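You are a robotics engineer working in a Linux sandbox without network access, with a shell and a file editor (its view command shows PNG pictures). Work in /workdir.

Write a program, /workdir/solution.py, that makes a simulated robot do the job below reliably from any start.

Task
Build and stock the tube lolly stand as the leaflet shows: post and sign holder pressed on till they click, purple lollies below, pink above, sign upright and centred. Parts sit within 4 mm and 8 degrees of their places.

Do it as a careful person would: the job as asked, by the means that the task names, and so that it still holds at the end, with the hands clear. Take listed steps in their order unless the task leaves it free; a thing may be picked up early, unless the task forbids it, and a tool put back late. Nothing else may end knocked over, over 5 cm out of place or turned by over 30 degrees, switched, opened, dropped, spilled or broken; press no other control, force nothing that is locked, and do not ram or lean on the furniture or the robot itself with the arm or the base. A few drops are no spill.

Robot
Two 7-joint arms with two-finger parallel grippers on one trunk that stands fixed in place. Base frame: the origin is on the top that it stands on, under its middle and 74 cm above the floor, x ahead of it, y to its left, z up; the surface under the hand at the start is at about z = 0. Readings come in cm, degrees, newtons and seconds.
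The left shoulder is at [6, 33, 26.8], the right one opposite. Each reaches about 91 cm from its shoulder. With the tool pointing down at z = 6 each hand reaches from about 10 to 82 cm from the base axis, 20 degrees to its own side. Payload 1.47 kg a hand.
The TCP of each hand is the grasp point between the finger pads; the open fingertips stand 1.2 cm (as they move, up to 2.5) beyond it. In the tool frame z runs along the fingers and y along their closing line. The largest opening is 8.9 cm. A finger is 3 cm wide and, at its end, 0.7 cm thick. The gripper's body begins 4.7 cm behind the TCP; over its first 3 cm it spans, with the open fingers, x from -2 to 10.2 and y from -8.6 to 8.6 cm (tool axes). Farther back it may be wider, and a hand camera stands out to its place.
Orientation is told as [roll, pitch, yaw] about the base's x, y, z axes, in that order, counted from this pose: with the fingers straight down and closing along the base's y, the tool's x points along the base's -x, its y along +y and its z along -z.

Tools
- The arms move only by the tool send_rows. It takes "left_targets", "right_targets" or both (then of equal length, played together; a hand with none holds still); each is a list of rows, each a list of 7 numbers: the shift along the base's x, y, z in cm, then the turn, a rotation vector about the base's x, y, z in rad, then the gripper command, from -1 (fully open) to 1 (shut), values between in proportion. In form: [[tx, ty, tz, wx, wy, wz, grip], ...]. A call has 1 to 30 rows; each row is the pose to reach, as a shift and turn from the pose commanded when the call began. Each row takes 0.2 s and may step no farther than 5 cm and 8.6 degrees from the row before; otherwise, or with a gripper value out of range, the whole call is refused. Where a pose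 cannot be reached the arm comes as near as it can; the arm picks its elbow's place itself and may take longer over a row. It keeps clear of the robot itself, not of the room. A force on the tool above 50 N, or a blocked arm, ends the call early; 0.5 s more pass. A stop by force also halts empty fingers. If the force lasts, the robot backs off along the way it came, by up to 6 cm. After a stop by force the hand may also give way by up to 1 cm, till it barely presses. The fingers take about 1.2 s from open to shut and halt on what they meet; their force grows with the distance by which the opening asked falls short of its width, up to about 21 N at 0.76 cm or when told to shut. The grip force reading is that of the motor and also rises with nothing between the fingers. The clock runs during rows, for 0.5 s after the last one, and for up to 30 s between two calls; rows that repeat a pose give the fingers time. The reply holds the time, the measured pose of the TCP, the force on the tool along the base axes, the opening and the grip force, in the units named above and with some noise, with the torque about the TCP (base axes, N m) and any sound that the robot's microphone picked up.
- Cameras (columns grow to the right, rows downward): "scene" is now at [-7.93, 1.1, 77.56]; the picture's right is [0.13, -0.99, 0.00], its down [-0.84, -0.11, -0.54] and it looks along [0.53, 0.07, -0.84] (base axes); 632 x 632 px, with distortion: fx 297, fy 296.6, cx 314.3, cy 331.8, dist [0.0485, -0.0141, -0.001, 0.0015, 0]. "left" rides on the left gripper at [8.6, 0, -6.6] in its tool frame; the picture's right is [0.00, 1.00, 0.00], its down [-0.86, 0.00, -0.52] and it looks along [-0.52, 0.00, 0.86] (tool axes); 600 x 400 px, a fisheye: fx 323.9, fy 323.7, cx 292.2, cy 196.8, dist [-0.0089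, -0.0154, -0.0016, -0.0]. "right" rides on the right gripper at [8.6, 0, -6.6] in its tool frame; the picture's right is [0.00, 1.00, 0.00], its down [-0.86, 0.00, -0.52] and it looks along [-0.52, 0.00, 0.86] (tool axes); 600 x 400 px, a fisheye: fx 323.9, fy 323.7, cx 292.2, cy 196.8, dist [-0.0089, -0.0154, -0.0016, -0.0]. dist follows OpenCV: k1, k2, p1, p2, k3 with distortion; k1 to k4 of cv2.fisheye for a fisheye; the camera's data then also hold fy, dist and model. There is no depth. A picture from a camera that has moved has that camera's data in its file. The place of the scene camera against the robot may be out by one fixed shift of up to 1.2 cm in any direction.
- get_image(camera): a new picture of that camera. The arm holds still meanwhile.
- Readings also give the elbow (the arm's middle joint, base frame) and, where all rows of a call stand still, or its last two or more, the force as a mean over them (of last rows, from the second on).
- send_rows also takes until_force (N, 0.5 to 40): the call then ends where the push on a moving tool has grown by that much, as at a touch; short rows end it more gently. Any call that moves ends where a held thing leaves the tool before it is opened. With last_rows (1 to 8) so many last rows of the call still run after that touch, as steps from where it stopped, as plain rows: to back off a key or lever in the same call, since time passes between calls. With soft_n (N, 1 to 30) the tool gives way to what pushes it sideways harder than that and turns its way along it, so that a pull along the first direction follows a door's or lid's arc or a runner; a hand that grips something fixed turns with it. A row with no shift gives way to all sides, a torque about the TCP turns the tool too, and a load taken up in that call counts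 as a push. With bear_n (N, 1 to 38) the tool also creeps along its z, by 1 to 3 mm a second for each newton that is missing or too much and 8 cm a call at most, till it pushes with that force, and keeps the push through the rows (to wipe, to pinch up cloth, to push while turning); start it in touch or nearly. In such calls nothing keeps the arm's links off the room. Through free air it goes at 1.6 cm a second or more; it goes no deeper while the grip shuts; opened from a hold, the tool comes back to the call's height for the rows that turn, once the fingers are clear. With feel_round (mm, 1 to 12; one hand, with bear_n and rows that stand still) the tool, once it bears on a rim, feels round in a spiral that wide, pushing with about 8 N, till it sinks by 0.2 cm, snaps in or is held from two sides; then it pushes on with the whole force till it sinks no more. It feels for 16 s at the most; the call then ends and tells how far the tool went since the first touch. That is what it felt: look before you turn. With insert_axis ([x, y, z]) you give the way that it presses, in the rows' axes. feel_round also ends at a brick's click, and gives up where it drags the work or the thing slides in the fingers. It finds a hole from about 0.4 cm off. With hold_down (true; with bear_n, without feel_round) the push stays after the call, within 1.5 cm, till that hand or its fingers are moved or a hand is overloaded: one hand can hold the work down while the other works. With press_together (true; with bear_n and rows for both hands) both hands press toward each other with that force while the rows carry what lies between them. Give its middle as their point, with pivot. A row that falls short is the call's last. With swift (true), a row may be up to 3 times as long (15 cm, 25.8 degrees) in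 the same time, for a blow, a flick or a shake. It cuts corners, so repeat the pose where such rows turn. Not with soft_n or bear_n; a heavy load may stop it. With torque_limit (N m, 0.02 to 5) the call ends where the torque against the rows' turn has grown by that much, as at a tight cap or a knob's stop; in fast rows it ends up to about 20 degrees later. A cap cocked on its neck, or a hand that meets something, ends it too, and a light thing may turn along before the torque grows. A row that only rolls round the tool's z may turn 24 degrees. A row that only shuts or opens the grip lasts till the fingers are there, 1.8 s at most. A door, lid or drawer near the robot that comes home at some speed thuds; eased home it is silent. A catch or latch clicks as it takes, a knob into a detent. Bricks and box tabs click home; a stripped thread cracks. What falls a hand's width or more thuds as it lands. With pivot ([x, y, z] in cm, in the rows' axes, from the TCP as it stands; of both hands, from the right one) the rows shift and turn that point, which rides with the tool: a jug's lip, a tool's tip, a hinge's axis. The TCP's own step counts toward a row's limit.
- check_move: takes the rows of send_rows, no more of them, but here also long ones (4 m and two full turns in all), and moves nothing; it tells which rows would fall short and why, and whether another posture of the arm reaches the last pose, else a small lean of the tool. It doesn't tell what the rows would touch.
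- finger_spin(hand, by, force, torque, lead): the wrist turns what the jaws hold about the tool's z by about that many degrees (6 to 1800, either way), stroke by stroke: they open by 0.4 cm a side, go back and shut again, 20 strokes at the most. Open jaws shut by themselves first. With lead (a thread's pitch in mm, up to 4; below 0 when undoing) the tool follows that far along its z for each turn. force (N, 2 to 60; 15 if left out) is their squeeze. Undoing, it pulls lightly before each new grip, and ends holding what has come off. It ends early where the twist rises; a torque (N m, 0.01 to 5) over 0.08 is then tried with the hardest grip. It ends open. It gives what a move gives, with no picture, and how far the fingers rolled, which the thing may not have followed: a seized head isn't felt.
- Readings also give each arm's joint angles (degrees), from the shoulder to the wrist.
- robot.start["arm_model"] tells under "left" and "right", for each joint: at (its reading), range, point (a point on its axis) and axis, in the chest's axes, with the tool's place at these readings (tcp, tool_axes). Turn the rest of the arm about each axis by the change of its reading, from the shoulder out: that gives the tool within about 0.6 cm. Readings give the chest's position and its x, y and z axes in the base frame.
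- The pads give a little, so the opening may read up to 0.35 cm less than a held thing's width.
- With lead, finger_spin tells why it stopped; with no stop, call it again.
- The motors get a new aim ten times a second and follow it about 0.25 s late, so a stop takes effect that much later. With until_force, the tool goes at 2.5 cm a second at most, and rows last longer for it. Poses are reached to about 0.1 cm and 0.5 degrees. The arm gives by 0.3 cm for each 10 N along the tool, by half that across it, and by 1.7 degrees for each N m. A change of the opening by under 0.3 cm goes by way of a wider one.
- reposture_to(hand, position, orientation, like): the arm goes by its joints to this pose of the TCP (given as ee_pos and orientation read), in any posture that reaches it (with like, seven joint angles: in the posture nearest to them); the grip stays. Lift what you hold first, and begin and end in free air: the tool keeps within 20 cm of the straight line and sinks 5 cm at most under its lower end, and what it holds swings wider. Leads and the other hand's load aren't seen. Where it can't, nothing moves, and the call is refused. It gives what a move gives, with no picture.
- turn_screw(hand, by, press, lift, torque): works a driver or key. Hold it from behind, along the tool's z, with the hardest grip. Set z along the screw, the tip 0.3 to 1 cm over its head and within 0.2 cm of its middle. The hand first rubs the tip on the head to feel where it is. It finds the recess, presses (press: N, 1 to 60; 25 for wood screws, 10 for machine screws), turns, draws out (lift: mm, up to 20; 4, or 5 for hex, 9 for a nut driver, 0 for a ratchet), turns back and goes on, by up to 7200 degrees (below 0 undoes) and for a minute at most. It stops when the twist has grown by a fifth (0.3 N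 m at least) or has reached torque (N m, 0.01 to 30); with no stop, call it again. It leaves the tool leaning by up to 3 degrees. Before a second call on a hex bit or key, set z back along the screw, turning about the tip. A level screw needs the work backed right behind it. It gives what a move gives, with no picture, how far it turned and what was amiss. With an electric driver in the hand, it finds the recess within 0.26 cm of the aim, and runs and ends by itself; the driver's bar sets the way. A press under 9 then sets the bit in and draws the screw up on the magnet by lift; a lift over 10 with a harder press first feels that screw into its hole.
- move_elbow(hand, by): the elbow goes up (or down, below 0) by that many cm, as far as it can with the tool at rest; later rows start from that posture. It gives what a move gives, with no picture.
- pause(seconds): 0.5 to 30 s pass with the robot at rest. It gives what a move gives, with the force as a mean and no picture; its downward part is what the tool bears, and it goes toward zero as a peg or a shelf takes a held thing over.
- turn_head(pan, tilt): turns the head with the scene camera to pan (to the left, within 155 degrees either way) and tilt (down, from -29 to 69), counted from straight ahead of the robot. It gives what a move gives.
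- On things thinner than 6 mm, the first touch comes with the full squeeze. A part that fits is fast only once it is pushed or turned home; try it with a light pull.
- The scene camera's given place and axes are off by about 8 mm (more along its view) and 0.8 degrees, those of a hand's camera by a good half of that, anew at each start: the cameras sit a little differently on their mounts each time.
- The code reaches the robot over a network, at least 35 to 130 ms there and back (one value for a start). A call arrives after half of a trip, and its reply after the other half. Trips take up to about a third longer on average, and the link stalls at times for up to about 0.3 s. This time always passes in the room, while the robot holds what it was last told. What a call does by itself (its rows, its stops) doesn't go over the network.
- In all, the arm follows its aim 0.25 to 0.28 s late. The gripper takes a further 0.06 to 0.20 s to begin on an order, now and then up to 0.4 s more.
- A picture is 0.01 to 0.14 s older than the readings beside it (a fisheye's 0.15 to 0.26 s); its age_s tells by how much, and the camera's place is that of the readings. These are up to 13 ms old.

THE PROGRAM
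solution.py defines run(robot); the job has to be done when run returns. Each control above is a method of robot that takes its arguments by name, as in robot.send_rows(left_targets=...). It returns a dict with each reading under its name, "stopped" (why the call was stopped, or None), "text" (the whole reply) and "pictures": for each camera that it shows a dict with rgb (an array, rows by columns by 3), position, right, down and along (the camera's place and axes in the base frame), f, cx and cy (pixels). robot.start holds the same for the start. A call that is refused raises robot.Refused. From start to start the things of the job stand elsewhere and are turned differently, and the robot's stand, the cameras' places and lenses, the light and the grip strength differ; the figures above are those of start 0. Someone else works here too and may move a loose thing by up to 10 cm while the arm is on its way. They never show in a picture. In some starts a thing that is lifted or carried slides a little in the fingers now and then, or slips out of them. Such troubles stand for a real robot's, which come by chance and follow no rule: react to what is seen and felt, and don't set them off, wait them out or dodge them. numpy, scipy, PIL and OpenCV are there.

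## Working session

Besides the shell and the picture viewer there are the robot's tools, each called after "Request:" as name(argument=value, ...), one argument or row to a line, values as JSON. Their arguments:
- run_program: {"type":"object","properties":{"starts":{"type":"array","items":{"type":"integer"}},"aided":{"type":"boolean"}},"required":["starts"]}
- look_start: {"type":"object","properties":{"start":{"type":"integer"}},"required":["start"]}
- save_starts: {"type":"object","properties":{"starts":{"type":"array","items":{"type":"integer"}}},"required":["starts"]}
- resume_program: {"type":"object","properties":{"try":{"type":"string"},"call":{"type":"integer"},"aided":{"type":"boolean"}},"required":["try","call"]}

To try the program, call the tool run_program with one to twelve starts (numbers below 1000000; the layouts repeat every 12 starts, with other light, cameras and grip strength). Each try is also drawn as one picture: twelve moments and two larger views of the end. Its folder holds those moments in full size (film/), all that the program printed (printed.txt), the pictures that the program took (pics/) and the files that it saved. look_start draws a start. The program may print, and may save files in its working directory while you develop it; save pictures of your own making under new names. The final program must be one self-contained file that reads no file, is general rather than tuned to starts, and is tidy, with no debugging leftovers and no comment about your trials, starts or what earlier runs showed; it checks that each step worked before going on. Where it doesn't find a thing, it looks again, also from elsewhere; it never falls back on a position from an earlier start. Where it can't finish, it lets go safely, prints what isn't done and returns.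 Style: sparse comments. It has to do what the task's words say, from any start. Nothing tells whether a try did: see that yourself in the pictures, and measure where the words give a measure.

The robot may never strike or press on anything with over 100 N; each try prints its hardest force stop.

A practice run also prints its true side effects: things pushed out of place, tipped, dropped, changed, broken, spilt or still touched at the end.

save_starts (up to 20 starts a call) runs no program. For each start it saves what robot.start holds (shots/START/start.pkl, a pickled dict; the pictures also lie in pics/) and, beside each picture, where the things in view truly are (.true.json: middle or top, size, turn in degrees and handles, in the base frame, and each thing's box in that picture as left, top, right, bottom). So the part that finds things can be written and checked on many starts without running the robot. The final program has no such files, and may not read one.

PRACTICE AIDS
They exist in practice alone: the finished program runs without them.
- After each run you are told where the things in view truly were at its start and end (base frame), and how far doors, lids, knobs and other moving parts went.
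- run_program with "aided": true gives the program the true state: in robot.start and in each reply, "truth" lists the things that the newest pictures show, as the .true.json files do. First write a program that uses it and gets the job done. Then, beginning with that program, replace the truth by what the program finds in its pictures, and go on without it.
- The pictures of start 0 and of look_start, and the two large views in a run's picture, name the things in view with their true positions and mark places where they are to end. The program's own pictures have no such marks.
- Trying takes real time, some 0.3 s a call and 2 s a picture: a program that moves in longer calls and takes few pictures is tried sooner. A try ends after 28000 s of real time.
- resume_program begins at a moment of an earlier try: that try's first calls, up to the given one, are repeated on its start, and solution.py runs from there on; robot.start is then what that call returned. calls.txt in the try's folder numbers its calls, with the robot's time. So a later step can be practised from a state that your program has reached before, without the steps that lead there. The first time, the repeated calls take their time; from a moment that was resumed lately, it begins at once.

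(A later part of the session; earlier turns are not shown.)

```bash
cd /workdir && cat src/e_arm.py
```

```text
# ---------------------------------------------------------------- moving

class Setback(Exception):
    """A step went wrong; the state of things has to be looked at again."""


class OutOfReach(Setback):
    """The robot kept the hand from a pose."""


class Table:
    """The things found so far, and the room round them."""

    def __init__(self):
        self.parts, self.columns, self.flanges = [Part("unseen", np.eye(4))], [], []
        self.bounds = np.array([-47.5, 55.0, 66.0])  # y to the right, y to the left, x ahead

    def all(self, kind):
        return [p for p in self.parts if p.kind == kind]

    def one(self, kind):
        if not self.all(kind):
            raise Setback(f"the {kind} was not found")
        return self.all(kind)[0]

    def move(self, part, pose):
        """What is seated on a part moves with it."""
        for other in self.parts:
            if other.seat and other.seat.base == part.kind:
                self.move(other, pose @ inverse(part.pose) @ other.pose)
        part.pose = pose

    def solids(self, but=()):
        return [s for p in self.parts if p not in but and not p.lost for s in p.solids()]

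    def walls(self):
        """Whatever lies beyond the table's edges counts as wall."""
        right, left, back = self.bounds
        return [box(300, 100, 0, 150, y=right - 50), box(300, 100, 0, 150, y=left + 50), box(100, 300, 0, 150, x=back + 50)]


def least_gap(solids, centres, radii, enough=8.0):
    """For each row of balls, its distance from the nearest solid."""
    least = np.full(len(centres), enough)
    for solid in solids:
        rough = np.abs(centres - solid.pose[:3, 3]) - np.abs(solid.pose[:3, :3]) @ solid.half
        rows, balls = np.nonzero(rough.max(-1) - radii < least[:, None])
        np.minimum.at(least, rows, solid.distance(centres[rows, balls]) - radii[balls])
    return least


class Link:
    """Calls the robot and keeps its latest readings."""

    def __init__(self, robot):
        self.robot, self.state, self.snaps = robot, robot.start, 0

    def call(self, name, **arguments):
        try:
            reply = getattr(self.robot, name)(**arguments)
        except self.robot.Refused as why:
            raise Setback(f"{name} was refused: {why}")
        if "clock" in reply:
            self.state = reply
            self.snaps += any(sound in str(reply.get("heard")) for sound in ("snap", "click"))
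        return reply


class Arm:
    WIDEST, CRUISE = 8.9, 10.0
    # Two postures with the upper arm nearly upright. In the second the shoulder's bulge is turned outward.
    ERECT, TUCKED = np.array([[0.0, -4, 0, 76, 0, 115, 0], [160, -4, -160, 80, 0, 115, 0]])

    def __init__(self, link, hand, table):
        self.link, self.hand, self.table = link, hand, table
        self.chain, self.camera = Chain(link.state, hand), Camera()
        self.other, self.grip, self.held, self.hold, self.tucked = None, -1.0, None, None, False
        self.shunned, self.trail, self.leeway = [], [], 0.25
        self.rest = frame((41, self.chain.shoulder[1], 40), tool_axes(180))
        table.columns.append(cylinder(5, 0, 31, None, *self.chain.shoulder[:2]))
        table.flanges += [cylinder(radius, 0, top, None, *self.chain.shoulder[:2]) for radius, top in ((6.95, 10), (6.2, 16))]

    def reading(self, name):
        return np.array(self.link.state[f"{self.hand}_{name}"], float)

    @property
    def tool(self):
        return frame(self.reading("ee_pos"),
                     Rotation.from_euler("xyz", self.reading("orientation"), degrees=True).as_matrix() @ TOOL_DOWN)

    @property
    def joints(self):
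        return self.reading("joint angles")

    @property
    def width(self):
        return float(self.reading("width"))

    def load(self):
        """The held part as balls in the tool frame."""
        points = apply(self.hold, outline_points(self.held.kind)) if self.held else np.zeros((0, 3))
        return np.c_[points, np.full(len(points), 0.1)]

    def hand_balls(self):
        return np.vstack([gripper_balls(self.width), self.load()])

    def body(self, q=None):
        """The arm's links and gripper as ball centres and radii."""
        balls = self.hand_balls()
        links, tool = self.chain.balls((self.joints if q is None else q)[None], balls)
        return np.vstack([links[0], tool[0]]), np.r_[Chain.LINKS[:, 4], balls[:, 3]]

    def wall_gaps(self, q=None):
        centres, radii = self.body(q)
        return np.array([(wall.distance(centres) - radii).min() for wall in self.table.walls()])

    def aside(self):
        """The posture that leaves the other arm most room and keeps off the walls."""
        free = all(self.wall_gaps(q).min() > 1.5 for q in np.linspace(self.ERECT, self.TUCKED, 3))
        return self.TUCKED if free else self.chain.solve(self.rest)[0][0]

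    def tool_gap(self, poses, balls, but=(), floor=-0.3):
        """Room round the gripper at these poses. Fingertips may come nearer to things than the rest."""
        poses = np.asarray(poses).reshape(-1, 4, 4)
        centres = np.einsum("nij,bj->nbi", poses[:, :3, :3], balls[:, :3]) + poses[:, None, :3, 3]
        radii = balls[:, 3] + 0.25 * np.maximum(balls[:, 3] - 0.7, 0)
        room = self.table.solids((*but, self.held)) + self.table.walls() + self.table.flanges + TRUNK
        return np.minimum(least_gap(room, centres, radii), (centres[..., 2] - radii).min(1) - floor)

    def link_gap(self, q, balls, other_at=None):
        """Room round the links at these joint angles, and between this arm and itself or the other."""
        links, tool = self.chain.balls(q, balls)
        radii = Chain.LINKS[:, 4]
        least = least_gap(self.table.solids([self.held]) + TRUNK, links[:, 5:], radii[5:]) - 1
        least = np.minimum(least, least_gap(self.table.walls(), links[:, 4:], radii[4:]))
        least = np.minimum(least, (links[:, 5:, 2] - radii[5:]).min(1) - 1)
        big = (balls[:, 3] > 0.9) | (np.arange(len(balls)) % 4 == 0)
        outer, outer_radii = np.concatenate([links[:, 15:], tool[:, big]], 1), np.r_[radii[15:], balls[big, 3]]
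        least = np.minimum(least, least_gap(self.table.columns, outer, outer_radii) - 0.7)
        own = np.linalg.norm(outer[:, :, None] - links[:, None, :6], axis=-1) - outer_radii[:, None] - radii[:6]
        least = np.minimum(least, own.min((1, 2)) - 0.7)
        centres, sizes = self.other.body(other_at)
        keep = (sizes > 0.9) | (np.arange(len(sizes)) % 4 == 0)
        mine, my_radii = np.concatenate([links[:, 1:15], outer], 1), np.r_[radii[1:15], outer_radii]
        apart = cdist(mine.reshape(-1, 3), centres[keep]) - sizes[keep]
        return np.minimum(least, (apart.min(1).reshape(len(q), -1) - my_radii).min(1) - 1.5)

    def room(self, q):
        balls = self.hand_balls()
        return np.minimum(self.tool_gap(self.chain.forward(q), balls), self.link_gap(q, balls))

    def rows(self, rows, **options):
        reply = self.link.call("send_rows", **{f"{self.hand}_targets": [[*map(float, r), self.grip] for r in rows]}, **options)
        self.heed(reply)
        return reply

    def heed(self, reply):
        """Take note of a wall that is nearer than it looked, and of where the held part is."""
        if "something outside" in str(reply["stopped"]):
            self.table.bounds -= np.where(self.wall_gaps() < 3, 3, 0) * np.sign(self.table.bounds)
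        if self.held:
            self.held.pose = self.tool @ self.hold
            if "left the tool" in str(reply["stopped"]) or self.width < 0.5 * self.held_width:
                part, self.held.lost = self.held, True
                self.open_to(self.held_width + 1.0)
                raise Setback(f"the {part.kind} slipped out of the fingers")

    def glide(self, goal, step=2.5, **options):
        """Straight to a pose. Returns why the move was stopped, if it was."""
        while True:
            start = self.tool
            distance, angle = gap(start, goal)
            count = max(1, int(np.ceil(max(distance / step, angle / min(7.5, 3 * step)))))
            whole = np.r_[goal[:3, 3] - start[:3, 3], rotvec(goal[:3, :3] @ start[:3, :3].T)]
            stopped = self.rows([whole * (i + 1) / count for i in range(min(count, 30))], **options)["stopped"]
            if stopped or count <= 30 or gap(self.tool, goal)[0] > distance - 5 * step:
                return stopped

    def reach(self, goal, step=2.5, within=0.3, **options):
        """Straight to a pose through free air, and there to within so many cm."""
        for _ in range(4):
            distance, angle = gap(self.tool, goal)
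            if distance < within and angle < 8 * within:
                return
            stopped = self.glide(goal, step, **options)
            if stopped:
                raise Setback(f"the {self.hand} hand was stopped on its way: {stopped}")
        distance, angle = gap(self.tool, goal)
        if distance > within + 0.15 or angle > 8 * within + 1:
            raise OutOfReach(f"the {self.hand} hand fell short by {distance:.1f} cm and {angle:.0f} degrees")

    def bear(self, force, rows, **options):
        """Creep straight down till the tool bears with that force."""
        return self.rows([np.zeros(6)] * rows, bear_n=force, insert_axis=[0, 0, -1], **options)

    def open_to(self, width):
        self.held, self.grip = None, float(np.clip(1 - 2 * width / self.WIDEST, -1, 1))
        self.rows([np.zeros(6)] * 2)

    def shut(self):
        self.grip = 1.0
        self.rows([np.zeros(6)])
        self.rows([np.zeros(6)] * 2)

    def take(self, part, hold):
        self.held, self.hold, self.held_width = part, hold, self.width
        part.pose, part.seat = self.tool @ hold, None

    def hop(self, q):
        """By the joints, in stretches short enough to stay near the straight line."""
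        start = self.joints
        for pieces in range(1, 7):
            places = self.chain.forward(np.linspace(start, q, 6 * pieces + 1))[:, :3, 3]
            bows = np.vstack([places[i:i + 7] - np.linspace(places[i], places[i + 6], 7) for i in range(0, 6 * pieces, 6)])
            if np.linalg.norm(bows, axis=1).max() < 12 and bows[:, 2].min() > -3:
                break
        for stop in np.linspace(start, q, pieces + 1)[1:]:
            pose = self.chain.forward(stop)[0]
            angles = Rotation.from_matrix(pose[:3, :3] @ TOOL_DOWN).as_euler("xyz", degrees=True)
            try:
                reply = self.link.call("reposture_to", hand=self.hand, position=pose[:3, 3].tolist(),
                                       orientation=angles.tolist(), like=stop.tolist())
            except Setback:
                for q in np.linspace(self.joints, stop, 2 + int(np.abs(stop - self.joints).max() / 10))[1:]:
                    self.reach(self.chain.forward(q)[0], within=1.0)
                continue
            self.heed(reply)
            if reply["stopped"]:
                raise Setback(f"the {self.hand} arm was stopped on its way: {reply['stopped']}")
            if gap(self.tool, pose)[0] > 2:
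                raise OutOfReach(f"the {self.hand} arm did not get to its posture")

    def is_near(self, goal):
        """Whether a short straight way leads to the goal, above the small things and with room."""
        (distance, angle), balls = gap(self.tool, goal), self.hand_balls()
        if distance > 15 or angle > 25 or abs(self.joints[2]) > 45:
            return False
        poses = [between(self.tool, goal, t) for t in np.linspace(0, 1, 8)]
        q, fine = self.chain.solve(poses, self.joints)
        return (fine.all() and min(apply(p, balls[:, :3])[:, 2].min() for p in poses) > self.CRUISE
                and min(self.tool_gap(poses, balls).min(), self.link_gap(q, balls).min()) > 1.5)

    def route(self, goal):
        """A way up, across by the joints and down to the goal that has room; None if there is none."""
        balls, here = self.hand_balls(), self.tool

        def climb(pose, seed):
            """Poses on the way up from a pose, straight or along the tool, with their joint angles."""
            found = []
            for way in (UP, -pose[:3, 2]) if pose[2, 2] > -0.97 else (UP,):
                poses = [shifted(pose, way * h) for h in range(0, 33, 2)]
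                q, fine = self.chain.solve(poses, seed)
                gaps = self.room(q)
                fine = np.logical_and.accumulate(fine & (gaps > min(gaps[0] - 0.1, 0.8)))
                fine[0] |= seed is not None
                fine &= seed is not None or gaps[0] > -1
                found += [(2 * i, poses[i], q[i], gaps[i]) for i in range(0, 17, 2) if fine[i]]
            return [f for f in found if apply(f[1], balls[:, :3])[:, 2].min() > self.CRUISE] or found

        def passage(*stops):
            legs = [np.linspace(a, b, 3 + int(np.abs(b - a)[:6].max() / 3 + abs(b - a)[6] / 12)) for a, b in zip(stops, stops[1:])]
            return self.room(np.vstack(legs)).min()

        pairs = sorted(itertools.product(climb(here, self.joints), climb(goal, None)),
                       key=lambda p: max(p[0][0], p[1][0]) + 0.3 * (p[0][0] + p[1][0]))
        best, least = None, min([1.0] + [max(p[k][3] for p in pairs) - 0.2 for k in (0, 1) if pairs])
        for detour in (False, True):
            for a, b in pairs[::5] if detour else pairs:
                for via in self.detours(a[2], b[2]) if detour else [()]:
                    if least < min(a[3], b[3], 2.5) and passage(a[2], *via, b[2]) > least:
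                        best, least = (a[1], [*via, b[2]]), passage(a[2], *via, b[2])
            if best:
                return best

    def detours(self, a, b):
        """Postures high over the table in which the arm can swing and the hand can roll."""
        for away in (36, 48, 24):
            q = self.chain.solve(frame((*(self.chain.shoulder[:2] + (away, 0)), 42), tool_axes(180)))[0][0]
            for share in ((0.5,), (0.15, 0.85)):
                yield [np.r_[a[0] + t * (b[0] - a[0]), q[1:6], a[6] + t * (b[6] - a[6])] for t in share]
            yield [np.r_[q[:6], a[6]], np.r_[q[:6], b[6]]]

    def try_travel(self, goal, within=0.3, room=0.0):
        if self.tool_gap(goal, self.hand_balls())[0] < room:
            return False
        try:
            if self.tucked and not self.swing(self.ERECT):
                return False
            distance, angle = gap(self.tool, goal)
            if (distance > 0.5 or angle > 2) and not self.is_near(goal):
                route = self.route(goal)
                if route is None:
                    return False
                self.reach(route[0], within=1.0)
                for q in route[1]:
                    self.trail.append(self.joints)
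                    self.hop(q)
            self.reach(goal, within=within, **({"until_force": 8} if goal[2, 3] < self.tool[2, 3] - 1 else {}))
        except OutOfReach:
            return False
        return True

    def travel(self, goal, within=0.3):
        """Go to a pose, if need be after the other arm has made way. False if there is no way."""
        if self.try_travel(goal, within):
            return True
        if self.other.tucked:
            return False
        if self.link_gap(self.joints[None], self.hand_balls())[0] < 1:
            self.try_travel(self.rest, 1.0)
        if not self.other.try_travel(self.other.rest, 1.0):
            return False
        return self.try_travel(goal, within) or self.other.tuck() and self.try_travel(goal, within)

    def swing(self, posture):
        """Turn the upper arm about itself, once the other hand is out of its way."""
        if self.link_gap(np.linspace(self.joints, posture, 9), self.hand_balls()).min() < 1:
            if self.other.tucked or not self.other.try_travel(self.other.rest, 1.0):
                return False
        self.hop(posture)
        self.tucked = abs(self.joints[2]) > 90
        return True

    def tuck(self):
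        if self.aside() is self.TUCKED and self.try_travel(self.chain.forward(self.ERECT)[0], 1.0):
            self.swing(self.TUCKED)
        return self.tucked

    def make_way(self, goal):
        """Rest, or tuck in if that gives the other arm room which it needs at its goal."""
        q, balls = self.other.chain.solve([goal, backed(goal, 7), shifted(goal, 7 * UP)])[0], self.other.hand_balls()
        at_rest, aside = (self.other.link_gap(q, balls, at).min() for at in (self.chain.solve(self.rest)[0][0], self.aside()))
        needed = at_rest < min(2.0, aside - 0.3)
        if not (needed and self.tucked):
            self.park()
            if needed:
                self.tuck()

    def shortfall(self, goal):
        """By how much the robot itself expects to fall short on the straight way to the goal."""
        row = [*map(float, np.r_[goal[:3, 3] - self.tool[:3, 3], rotvec(goal[:3, :3] @ self.tool[:3, :3].T)]), self.grip]
        short = re.search(r"short by ([\d.]+) cm", self.link.call("check_move", **{f"{self.hand}_targets": [row]})["text"])
        return float(short[1]) if short else 0.0

    def park(self):
        """Go to rest; if there is no way from here, then from higher up or from farther back along the way the arm came."""
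        tries = 0
        while not self.travel(self.rest, 1.0):
            way_back = self.trail and self.room(np.linspace(self.joints, self.trail[-1], 40)).min() > 0
            if (tries := tries + 1) > 5 or not way_back and self.tool[2, 3] > 32:
                raise Setback(f"there is no free way for the {self.hand} arm")
            if way_back:
                self.hop(self.trail.pop())
            else:
                self.glide(shifted(self.tool, 6 * UP), until_force=6)
        self.trail.clear()
        if not self.held and self.grip > -1:
            self.open_to(self.WIDEST)

    def look(self):
        time.sleep(0.3)  # a picture is older than its readings, so let the arm settle
        picture = self.link.call("get_image", camera=self.hand)["pictures"][self.hand]
        centres, radii = self.other.body()
        limbs = [cylinder(r, z - r, z + r, None, x, y) for (x, y, z), r in zip(centres, radii) if r > 2]
        screens = finger_solids(self.tool, self.width) + finger_solids(self.other.tool, self.other.width)
        return View(picture, self.camera, screens + limbs + self.table.columns + TRUNK)
```

```bash
cd /workdir && cat src/c_zsearch.py; cat dev/at.py dev/restock.py dev/drop.py dev/drop4.py
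```

```text
# ---------------------------------------------------------------- finding things

def silhouette(view, solids, grow=2):
    mask = np.zeros(view.size[::-1], np.uint8)
    for solid in solids:
        uv = view.project(solid.edges(view.pose[:3, 3], 2.5)[0])
        if view.shows(uv, -30).any():
            cv2.fillConvexPoly(mask, cv2.convexHull(np.round(uv).astype(np.int32)), 1)
    return cv2.dilate(mask, np.ones((2 * grow + 1,) * 2, np.uint8))


@functools.cache
def probes(kind, count=90):
    """Points inside a part's main paint, and points a little outside it."""
    solids = [s for s in SHAPES[kind] if s.paint == SHAPES[kind][0].paint]
    if kind == "sign":
        solids = [box(11, 0.3, 4, 9), box(11, 0.3, 0, 2)]
    span = np.array([s.pose[:3, 3] + k * (np.abs(s.pose[:3, :3]) @ s.half + 2) for s in solids for k in (-1, 1)])
    points = np.random.default_rng(0).uniform(span.min(0), span.max(0), (30000, 3))
    away = distance_to(solids, points)
    inside, around = points[away < 0][:count], points[(away > 0.9) & (away < 1.8)]
    if kind in ("foot", "tier", "tray", "block"):
        inside, around = points[(away < 0) & (points[:, 2] < 1.8)][:count], around[(around[:, 2] > 0) & (around[:, 2] < 1)]
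    elif kind in ("sign", "leaflet"):
        around = around[np.abs(solids[0].local(around)[:, np.argmin(solids[0].half)]) < 0.5]
    return inside[np.argsort(inside[:, 2])], around[:count]


def rests(kind, fallen):
    """The ways a part may stand, or lie when it has fallen."""
    def turned(poses, period, step):
        return [upright(0, 0, 0, yaw) @ pose for pose in poses for yaw in range(0, period, step)]

    def lying(height, roll=0, slope=0):
        return frame((0, 0, height), turn("y", 90 - slope) @ turn("z", roll))

    if kind == "holder":
        return turned([frame((0, 0, 0.3))], 180, 20) + turned(
            [lying(0.8, 90, -2), lying(1.6, 90, -8), lying(0.8, 90, 15), lying(2.6, 90), lying(1.0, 0, 9), lying(2.0)], 360, 12)
    if kind in LOLLIES:
        return turned([lying(z, 0, slope) for z, slope in ((1.1, 0), (1.3, 15), (3.6, -20), (2.9, 0))], 360, 15) if fallen \
            else [frame((0, 0, z)) for z in (0.2, 1.8)]
    if kind == "post":
        return turned([lying(z, 0, slope) for z, slope in ((1.2, 0), (0.8, 10), (3.2, -10), (3, 0), (1, 25), (6, -22))], 360, 8) \
            if fallen else [frame((0, 0, 0.8))]
    if kind == "sign":
        leaning = [frame((0, 0, z), turn("x", lean)) for z, lean in ((0.6, 7), (0.2, 90), (2.2, 90), (2.4, 104))]
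        leaning += [frame((0, 0, 0.2), turn("x", lean)) @ frame((0, 0, rise), turn("y", roll))
                    for lean in (75, 55, 35, 12) for roll, rise in ((0, 0), (90, 5.5), (-90, 5.5), (180, 9))]
        return turned(leaning, 360, 8) if fallen else turned([frame((0, 0, 0.6))], 180, 6)
    if kind == "tier" and fallen:
        return turned([frame((0, 0, 5.7 * np.sin(np.radians(lean))), turn("y", lean)) for lean in (12, 25, 45)], 360, 20) \
            + [frame((0, 0, 2.2)), frame((0, 0, 2.4), turn("y", 180))]
    if kind == "leaflet":
        return [upright(0, 0, 0, yaw) for yaw in range(-15, 16, 3)]
    return turned([np.eye(4)], {"tray": 90, "block": 360}.get(kind, 1), 10)


def floor_under(point, solids):
    """Height of what a thing at this point stands on."""
    start = point + 0.5 * UP
    drops = [s.hit(start, -UP[None])[0] for s in solids]
    return max([0.0] + [start[2] - d for d in drops if d > 0])


def refit(views, kind, pose, others, doubt=0.5, reaches=(9, 5, 3, 2)):
    """A part that stands stays on its floor; one that leans or lies may be anyhow."""
    spin = 0 if kind in LOLLIES else 15
    if lean_of(pose) > 1:
        fit = fit_part(views, kind, pose, doubt * np.array([1, 1, 1, 15, 15, spin]), reaches, others)
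        fit.pose = shifted(fit.pose, max(0.0, -apply(fit.pose, outline_points(kind))[:, 2].min()) * UP)
        return fit
    height = pose[2, 3] if kind in ("post", "sign") else floor_under(pose[:3, 3], others)
    return fit_part(views, kind, upright(*pose[:2, 3], height, yaw_of(pose)), doubt * np.array([1, 1, 0, 0, 0, spin]), reaches, others)


def fit_seated(views, kind, pose, others):
    """Fit a part with the play that it has in its seat."""
    play = {"tier": (0.2, 0.2, 0, 0, 0, 3), "sign": (0.2, 0.1, 0.3, 3, 0, 2)} | dict.fromkeys(LOLLIES, (0.1, 0.1, 0.3, 4, 4, 0))
    return fit_part(views, kind, pose, play.get(kind, (0.1, 0.1, 0.3, 0, 0, 2)), (6, 4, 2), others, pose)


def news(fit, views, part, others):
    """A part keeps its known pose unless the fit suits the views clearly better."""
    known = fit_part(views, part.kind, part.pose, np.zeros(6), (2,), others)
    return fit.pose if fit.support > 1.25 * known.support + 0.03 else part.pose


def best_spin(views, kind, pose, others):
    """Fit a part whose turn about its own axis is not known well."""
    def best(start, yaws, reaches):
        return max((refit(views, kind, start @ upright(0, 0, 0, yaw), others, 0.4, reaches) for yaw in yaws), key=lambda f: f.agreeing)

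    if kind == "leaflet":
        return refit(views, kind, pose, others, 1.5, (24, 12, 6, 3))
    if kind == "post":
        return best(refit(views, kind, pose, others).pose, range(-80, 81, 20), (4, 2))
    if kind in ("foot", "tier"):
        plate = refit(views, kind + " plate", pose, others).pose
        return best(best(plate, range(-40, 41, 10), (5, 2)).pose, (0, 90), (2,))
    return refit(views, kind, pose, others)


def best_slide(views, kind, pose, others):
    """Where only one end of a lying part stands out, it may lie farther along, the other way round, or swung about that end."""
    def swung(height, axis, degrees):
        return frame(height * UP, turn(axis, degrees)) @ frame(-height * UP)

    length = outline_points(kind)[:, 2].max()
    for moves in ([frame(slide * UP) @ swung(length / 2, "x", flip) for slide in range(-6, 7) for flip in (0, 180)],
                  *([swung(end, axis, by) for end in (0, length) for by in range(-28, 29, 7)] for axis in "xyx")):
        pose = max((refit(views, kind, pose @ move, others, reaches=(9, 4, 2)) for move in moves), key=lambda f: f.agreeing).pose
    return best_spin(views, kind, pose, others)


def wrapper_seen(views, pose):
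    """How well the views show a lolly's printed wrapper where the pose puts it."""
    points = apply(pose, [(x, 0.5 * y, z) for z in np.arange(0.8, 4.3, 0.4) for x in (-0.4, 0.4) for y in (-1, 0, 1)])
    return np.mean([sample(v.colour("wrapper"), v.project(points)).mean() for v in views])


class Search:
    """Finds parts by the share of the views that see their paint in each half-centimetre cell."""

    CELL = 0.5

    def __init__(self, views, low, high, floor=0.0):
        self.views, self.floor, self.corner = views, floor, np.r_[low, floor + 0.25]
        self.size = (*np.ceil((np.asarray(high) - low) / self.CELL).astype(int), 32)

    def maps(self):
        """The pixel of each cell in each view."""
        cells = np.indices(self.size, np.float32).reshape(3, self.size[0], -1).transpose(1, 2, 0)
        cells = cells * np.float32(self.CELL) + self.corner.astype(np.float32)
        backs = [inverse(view.pose).astype(np.float32) for view in self.views]
        return [np.round(v.pixels(cells @ b[:3, :3].T + b[:3, 3])).astype(np.int16) for v, b in zip(self.views, backs)]

    def share(self, paint, known):
        """Pixels that known things of that paint account for have no vote."""
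        total = np.zeros((*self.maps[0].shape[:2], 2), np.float32)
        for view, uv in zip(self.views, self.maps):
            spare = 1 - silhouette(view, [s for s in known if s.paint in (paint, "paper", None if paint == "cream" else paint)])
            beside_fingers = ramp(view.tint()[..., 2], -1.6, -1.2) * (paint not in ("paper", "cream"))
            vote = view.colour(paint) * np.maximum(view.open_pixels(), beside_fingers) * spare
            ballots = np.dstack([vote, np.maximum(vote, view.open_pixels() * np.maximum(spare, 0.15))])
            total += cv2.remap(ballots.astype(np.float32), uv, None, cv2.INTER_NEAREST)
        return (total[..., 0] / (total[..., 1] + 0.7)).reshape(self.size)

    def guesses(self, kind, share, poses, most):
        """Each pose, slid over the table, is scored by its paint inside less its paint around."""
        inside, around = probes(kind)
        anchor = inside[np.linalg.norm(inside - inside.mean(0) - 0.3 * UP, axis=1).argmin()]
        seeds_at = [np.argwhere(share[:, :, level] > 0.2) for level in range(self.size[2])]
        found = []
        for pose in (shifted(p, self.floor * UP) for p in poses):
            origin = apply(pose, anchor)
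            seeds = seeds_at[int(np.clip(round((origin[2] - self.corner[2]) / self.CELL), 0, self.size[2] - 1))]
            score = np.zeros(len(seeds))
            for points, sign in ((inside, 1), (around, -1)):
                cells = np.round((apply(pose, points) - (*origin[:2], self.corner[2])) / self.CELL).astype(int)
                cells = cells[(cells[:, 2] >= 0) & (cells[:, 2] < self.size[2])]
                i, j = (np.clip(seeds[:, None, k] + cells[:, k], 0, self.size[k] - 1) for k in (0, 1))
                score += sign * share[i, j, cells[:, 2]].sum(1) / max(len(cells), 1)
            for k in np.argsort(-score)[:3 if len(poses) > 20 else 100]:
                if score[k] > 0.1:
                    found.append((score[k], shifted(pose, (*(seeds[k] * self.CELL + self.corner[:2] - origin[:2]), 0))))
        found = sorted(found, key=lambda f: -f[0])[:600]
        if kind in LOLLIES and len(poses) > 20:
            found = sorted(((s + wrapper_seen(self.views_of(kind, p), p) - 0.2, p) for s, p in found[:100] if self.views_of(kind, p)),
                           key=lambda f: -f[0])
        chosen = []
        for score, pose in found:
            if score > 0.6 * found[0][0] and len(chosen) < most and all(differ(kind, pose, other, 1.2, 20) for _, other in chosen):
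                chosen.append((score, pose))
        return chosen

    def views_of(self, kind, pose):
        facing = pose[:3, 1] if kind == "sign" else None
        return self.views if kind == "leaflet" else views_of(self.views, apply(pose, middle_of(kind)), 5, facing)

    def find(self, kind, known):
        """The fit that best accounts for paint that the known things leave over, or None."""
        share, fits = self.share(SHAPES[kind][0].paint, known), []
        for fallen in (False, True) if kind in ("tier", "post", "sign", *LOLLIES) else (False,):
            for score, pose in self.guesses(kind, share, rests(kind, fallen), 8 if fallen or kind == "holder" else 3):
                views = self.views_of(kind, pose)
                if len(views) > 1:
                    fit = best_spin(views, kind, pose, known)
                    if fallen and kind == "post" and all(f.support < 0.42 for f in (fit, *fits)):
                        fit = slid if (slid := best_slide(views, kind, pose, known)).support > 0.38 else fit
                    fit.merit = fit.agreeing / (fit.count + 60) + 0.5 * score
                    vacant = distance_to(known, apply(fit.pose, [middle_of(kind)]))[0] > -0.3
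                    if kind in FIXTURES or vacant and sorted(fit.each)[-2] > 0.1:
                        fits.append(fit)
            if any(f.support > 0.45 for f in fits):
                break
        return max((f for f in fits if f.support > (0.1 if kind in FIXTURES else 0.25)), key=lambda f: f.merit, default=None)


def differ(kind, a, b, distance, degrees):
    """Whether two poses of a part are apart by more than that, its symmetry aside."""
    turned = a[:3, :3].T @ b[:3, :3]
    spin = 0 if kind in LOLLIES else abs(wrap(yaw_of(turned), 180))
    return np.linalg.norm(apply(a, middle_of(kind)) - apply(b, middle_of(kind))) > distance or max(lean_of(turned), spin) > degrees


def calibrate(views, parts, reaches, others=()):
    """Fit the cameras' mounts together with the places of parts that stand flat."""
    cameras = list(dict.fromkeys(v.camera for v in views))
    mounts = [c.mount for c in cameras]
    pairs = [(v, i) for i, part in enumerate(parts) for c in cameras
             for v in views_of([v for v in views if v.camera is c], part.pose[:3, 3], 9)]

    def unpack(x):
        return ({c: m @ twist(x[6 * i:6 * i + 6]) for i, (c, m) in enumerate(zip(cameras, mounts))},
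                [p.pose @ upright(a, b, 0, yaw) for p, (a, b, yaw) in zip(parts, x[6 * len(cameras):].reshape(-1, 3))])

    def scene(x):
        mount, poses = unpack(x)
        return [(v, v.told @ mount[v.camera], parts[i].kind, poses[i]) for v, i in pairs]

    def adopt(x):
        for camera, mount in unpack(x)[0].items():
            camera.mount = mount

    fit = Fit(scene, [0.4, 0.4, 0.4, 0.6, 0.6, 0.6] * len(cameras) + [1, 1, 5] * len(parts), reaches, others, adopt)
    adopt(fit.x)
    for part, pose in zip(parts, unpack(fit.x)[1]):
        part.pose = pose
    return fit
import sys;sys.argv=['x']
__name__='m'
exec(open('/workdir/dev/restock.py').read())
def at(run,call):
    marks=pickle.load(open('/workdir/runs/%s/marks.pkl'%run,'rb'));log=pickle.load(open('/workdir/runs/%s/log.pkl'%run,'rb'))
    J=job_at(run,[m for m in marks if m[0]<=call][-1],log)
    F=Fake(0);F.start=J.link.state;F.st=dict(F.start);F.C={h:Chain(F.start,h) for h in HANDS}
    for arm in J.arms: F.put(arm.hand,arm.chain.solve(arm.rest)[0][0])
    J.link.state=F.st;J.link.robot=F
    return J
"""python3 dev/restock.py RUN:CALL ... : take_stock offline on the survey that ended at that call, from the state before it"""
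exec(open('/workdir/dev/lib.py').read());exec(open('/workdir/dev/fake.py').read())
import sys
def job_at(run,mark,log):
    class R: start=dict(log[0][2])
    J=Job(R);J.calibrated=True;J.table.bounds[:2]=-52,62;J.table.parts=[]
    for k,p,s,l in mark[2]:
        part=Part(k,p);part.lost=l;J.table.parts.append(part)
    for part,(k,p,s,l) in zip(J.table.parts,mark[2]):
        if s: part.seat=min((x for x in J.seats if x.kind==k),key=lambda x:gap(x.pose,p)[0])
    return J
def restock(run,call,say=print):
    marks=pickle.load(open('/workdir/runs/%s/marks.pkl'%run,'rb'));log=pickle.load(open('/workdir/runs/%s/log.pkl'%run,'rb'))
    i=max(i for i,m in enumerate(marks) if m[1]=='stock' and m[0]<=call);m,before=marks[i],marks[i-1]
    J=job_at(run,before,log);cams={h:Camera() for h in HANDS}
    for h in HANDS:
        cams[h].mount=m[3][h][0]
        if before[3][h][1] and not m[3][h][1]: min(J.table.all(before[3][h][1][0]),key=lambda p:bool(p.seat)-p.pose[2,3]/100).lost=True
    V=runviews(run,cams,max(before[0],m[0]-48),m[0]);t=time.time();J.take_stock(V)
    say('==',run,m[0],len(V),'views %.0fs'%(time.time()-t),'missing',[k for k,n in STOCK.items() if len(J.table.all(k))<n],'empty',len(J.empty_seats()))
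    for p in J.table.parts:
        e=err(V,p.kind,p.pose) if p.kind in GRIPS else None
        if e is not None and (np.abs(e*(1,1,1,.03,.06)).max()>.25 or lean_of(p.pose)>3 or (not p.seat and p.pose[2,3]>1)): say('   ',p.kind,'seated'*bool(p.seat),p.pose[:3,3],'lean %.0f'%lean_of(p.pose),e)
    return J,V
if __name__=='__main__':
    for x in sys.argv[1:]: restock(x.split(':')[0],int(x.split(':')[1]))

# practice only: let go of parts on their way
_LIMIT=1300
_ODDS={'post':.6,'tier':.6,'holder':.6,'purple':.2,'pink':.25,'sign':1.0};_LEFT={'post':1,'tier':1,'holder':1,'purple':2,'pink':2,'sign':1}
_RNG=[]
_take=Arm.take
def _doom(a,part,hold):
    if not _RNG: _RNG.append(np.random.default_rng(int(abs(a.camera.mount[:3,3]).sum()*1e6)))
    _take(a,part,hold);a.doom=_LEFT[part.kind]>0 and _RNG[0].random()<_ODDS[part.kind]
    if part.kind not in LOLLIES: _LEFT[part.kind]=0
Arm.take=_doom
_hop=Arm.hop
def _drop_hop(a,q):
    if a.held and a.doom:
        a.doom=False;_LEFT[a.held.kind]-=1
        _hop(a,a.joints+(q-a.joints)*_RNG[0].uniform(0.05,1))
        _say('DROP',a.held.kind,a.held.pose[:3,3])
        a.link.call('send_rows',**{a.hand+'_targets':[[0,0,0,0,0,0,float(1-2*(a.width+1.5)/8.9)]]*3})
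        a.rows([np.zeros(6)]*8)
    _hop(a,q)
Arm.hop=_drop_hop

_ODDS.update(sign=1,purple=0,pink=0,tier=0,post=0,holder=0)
```

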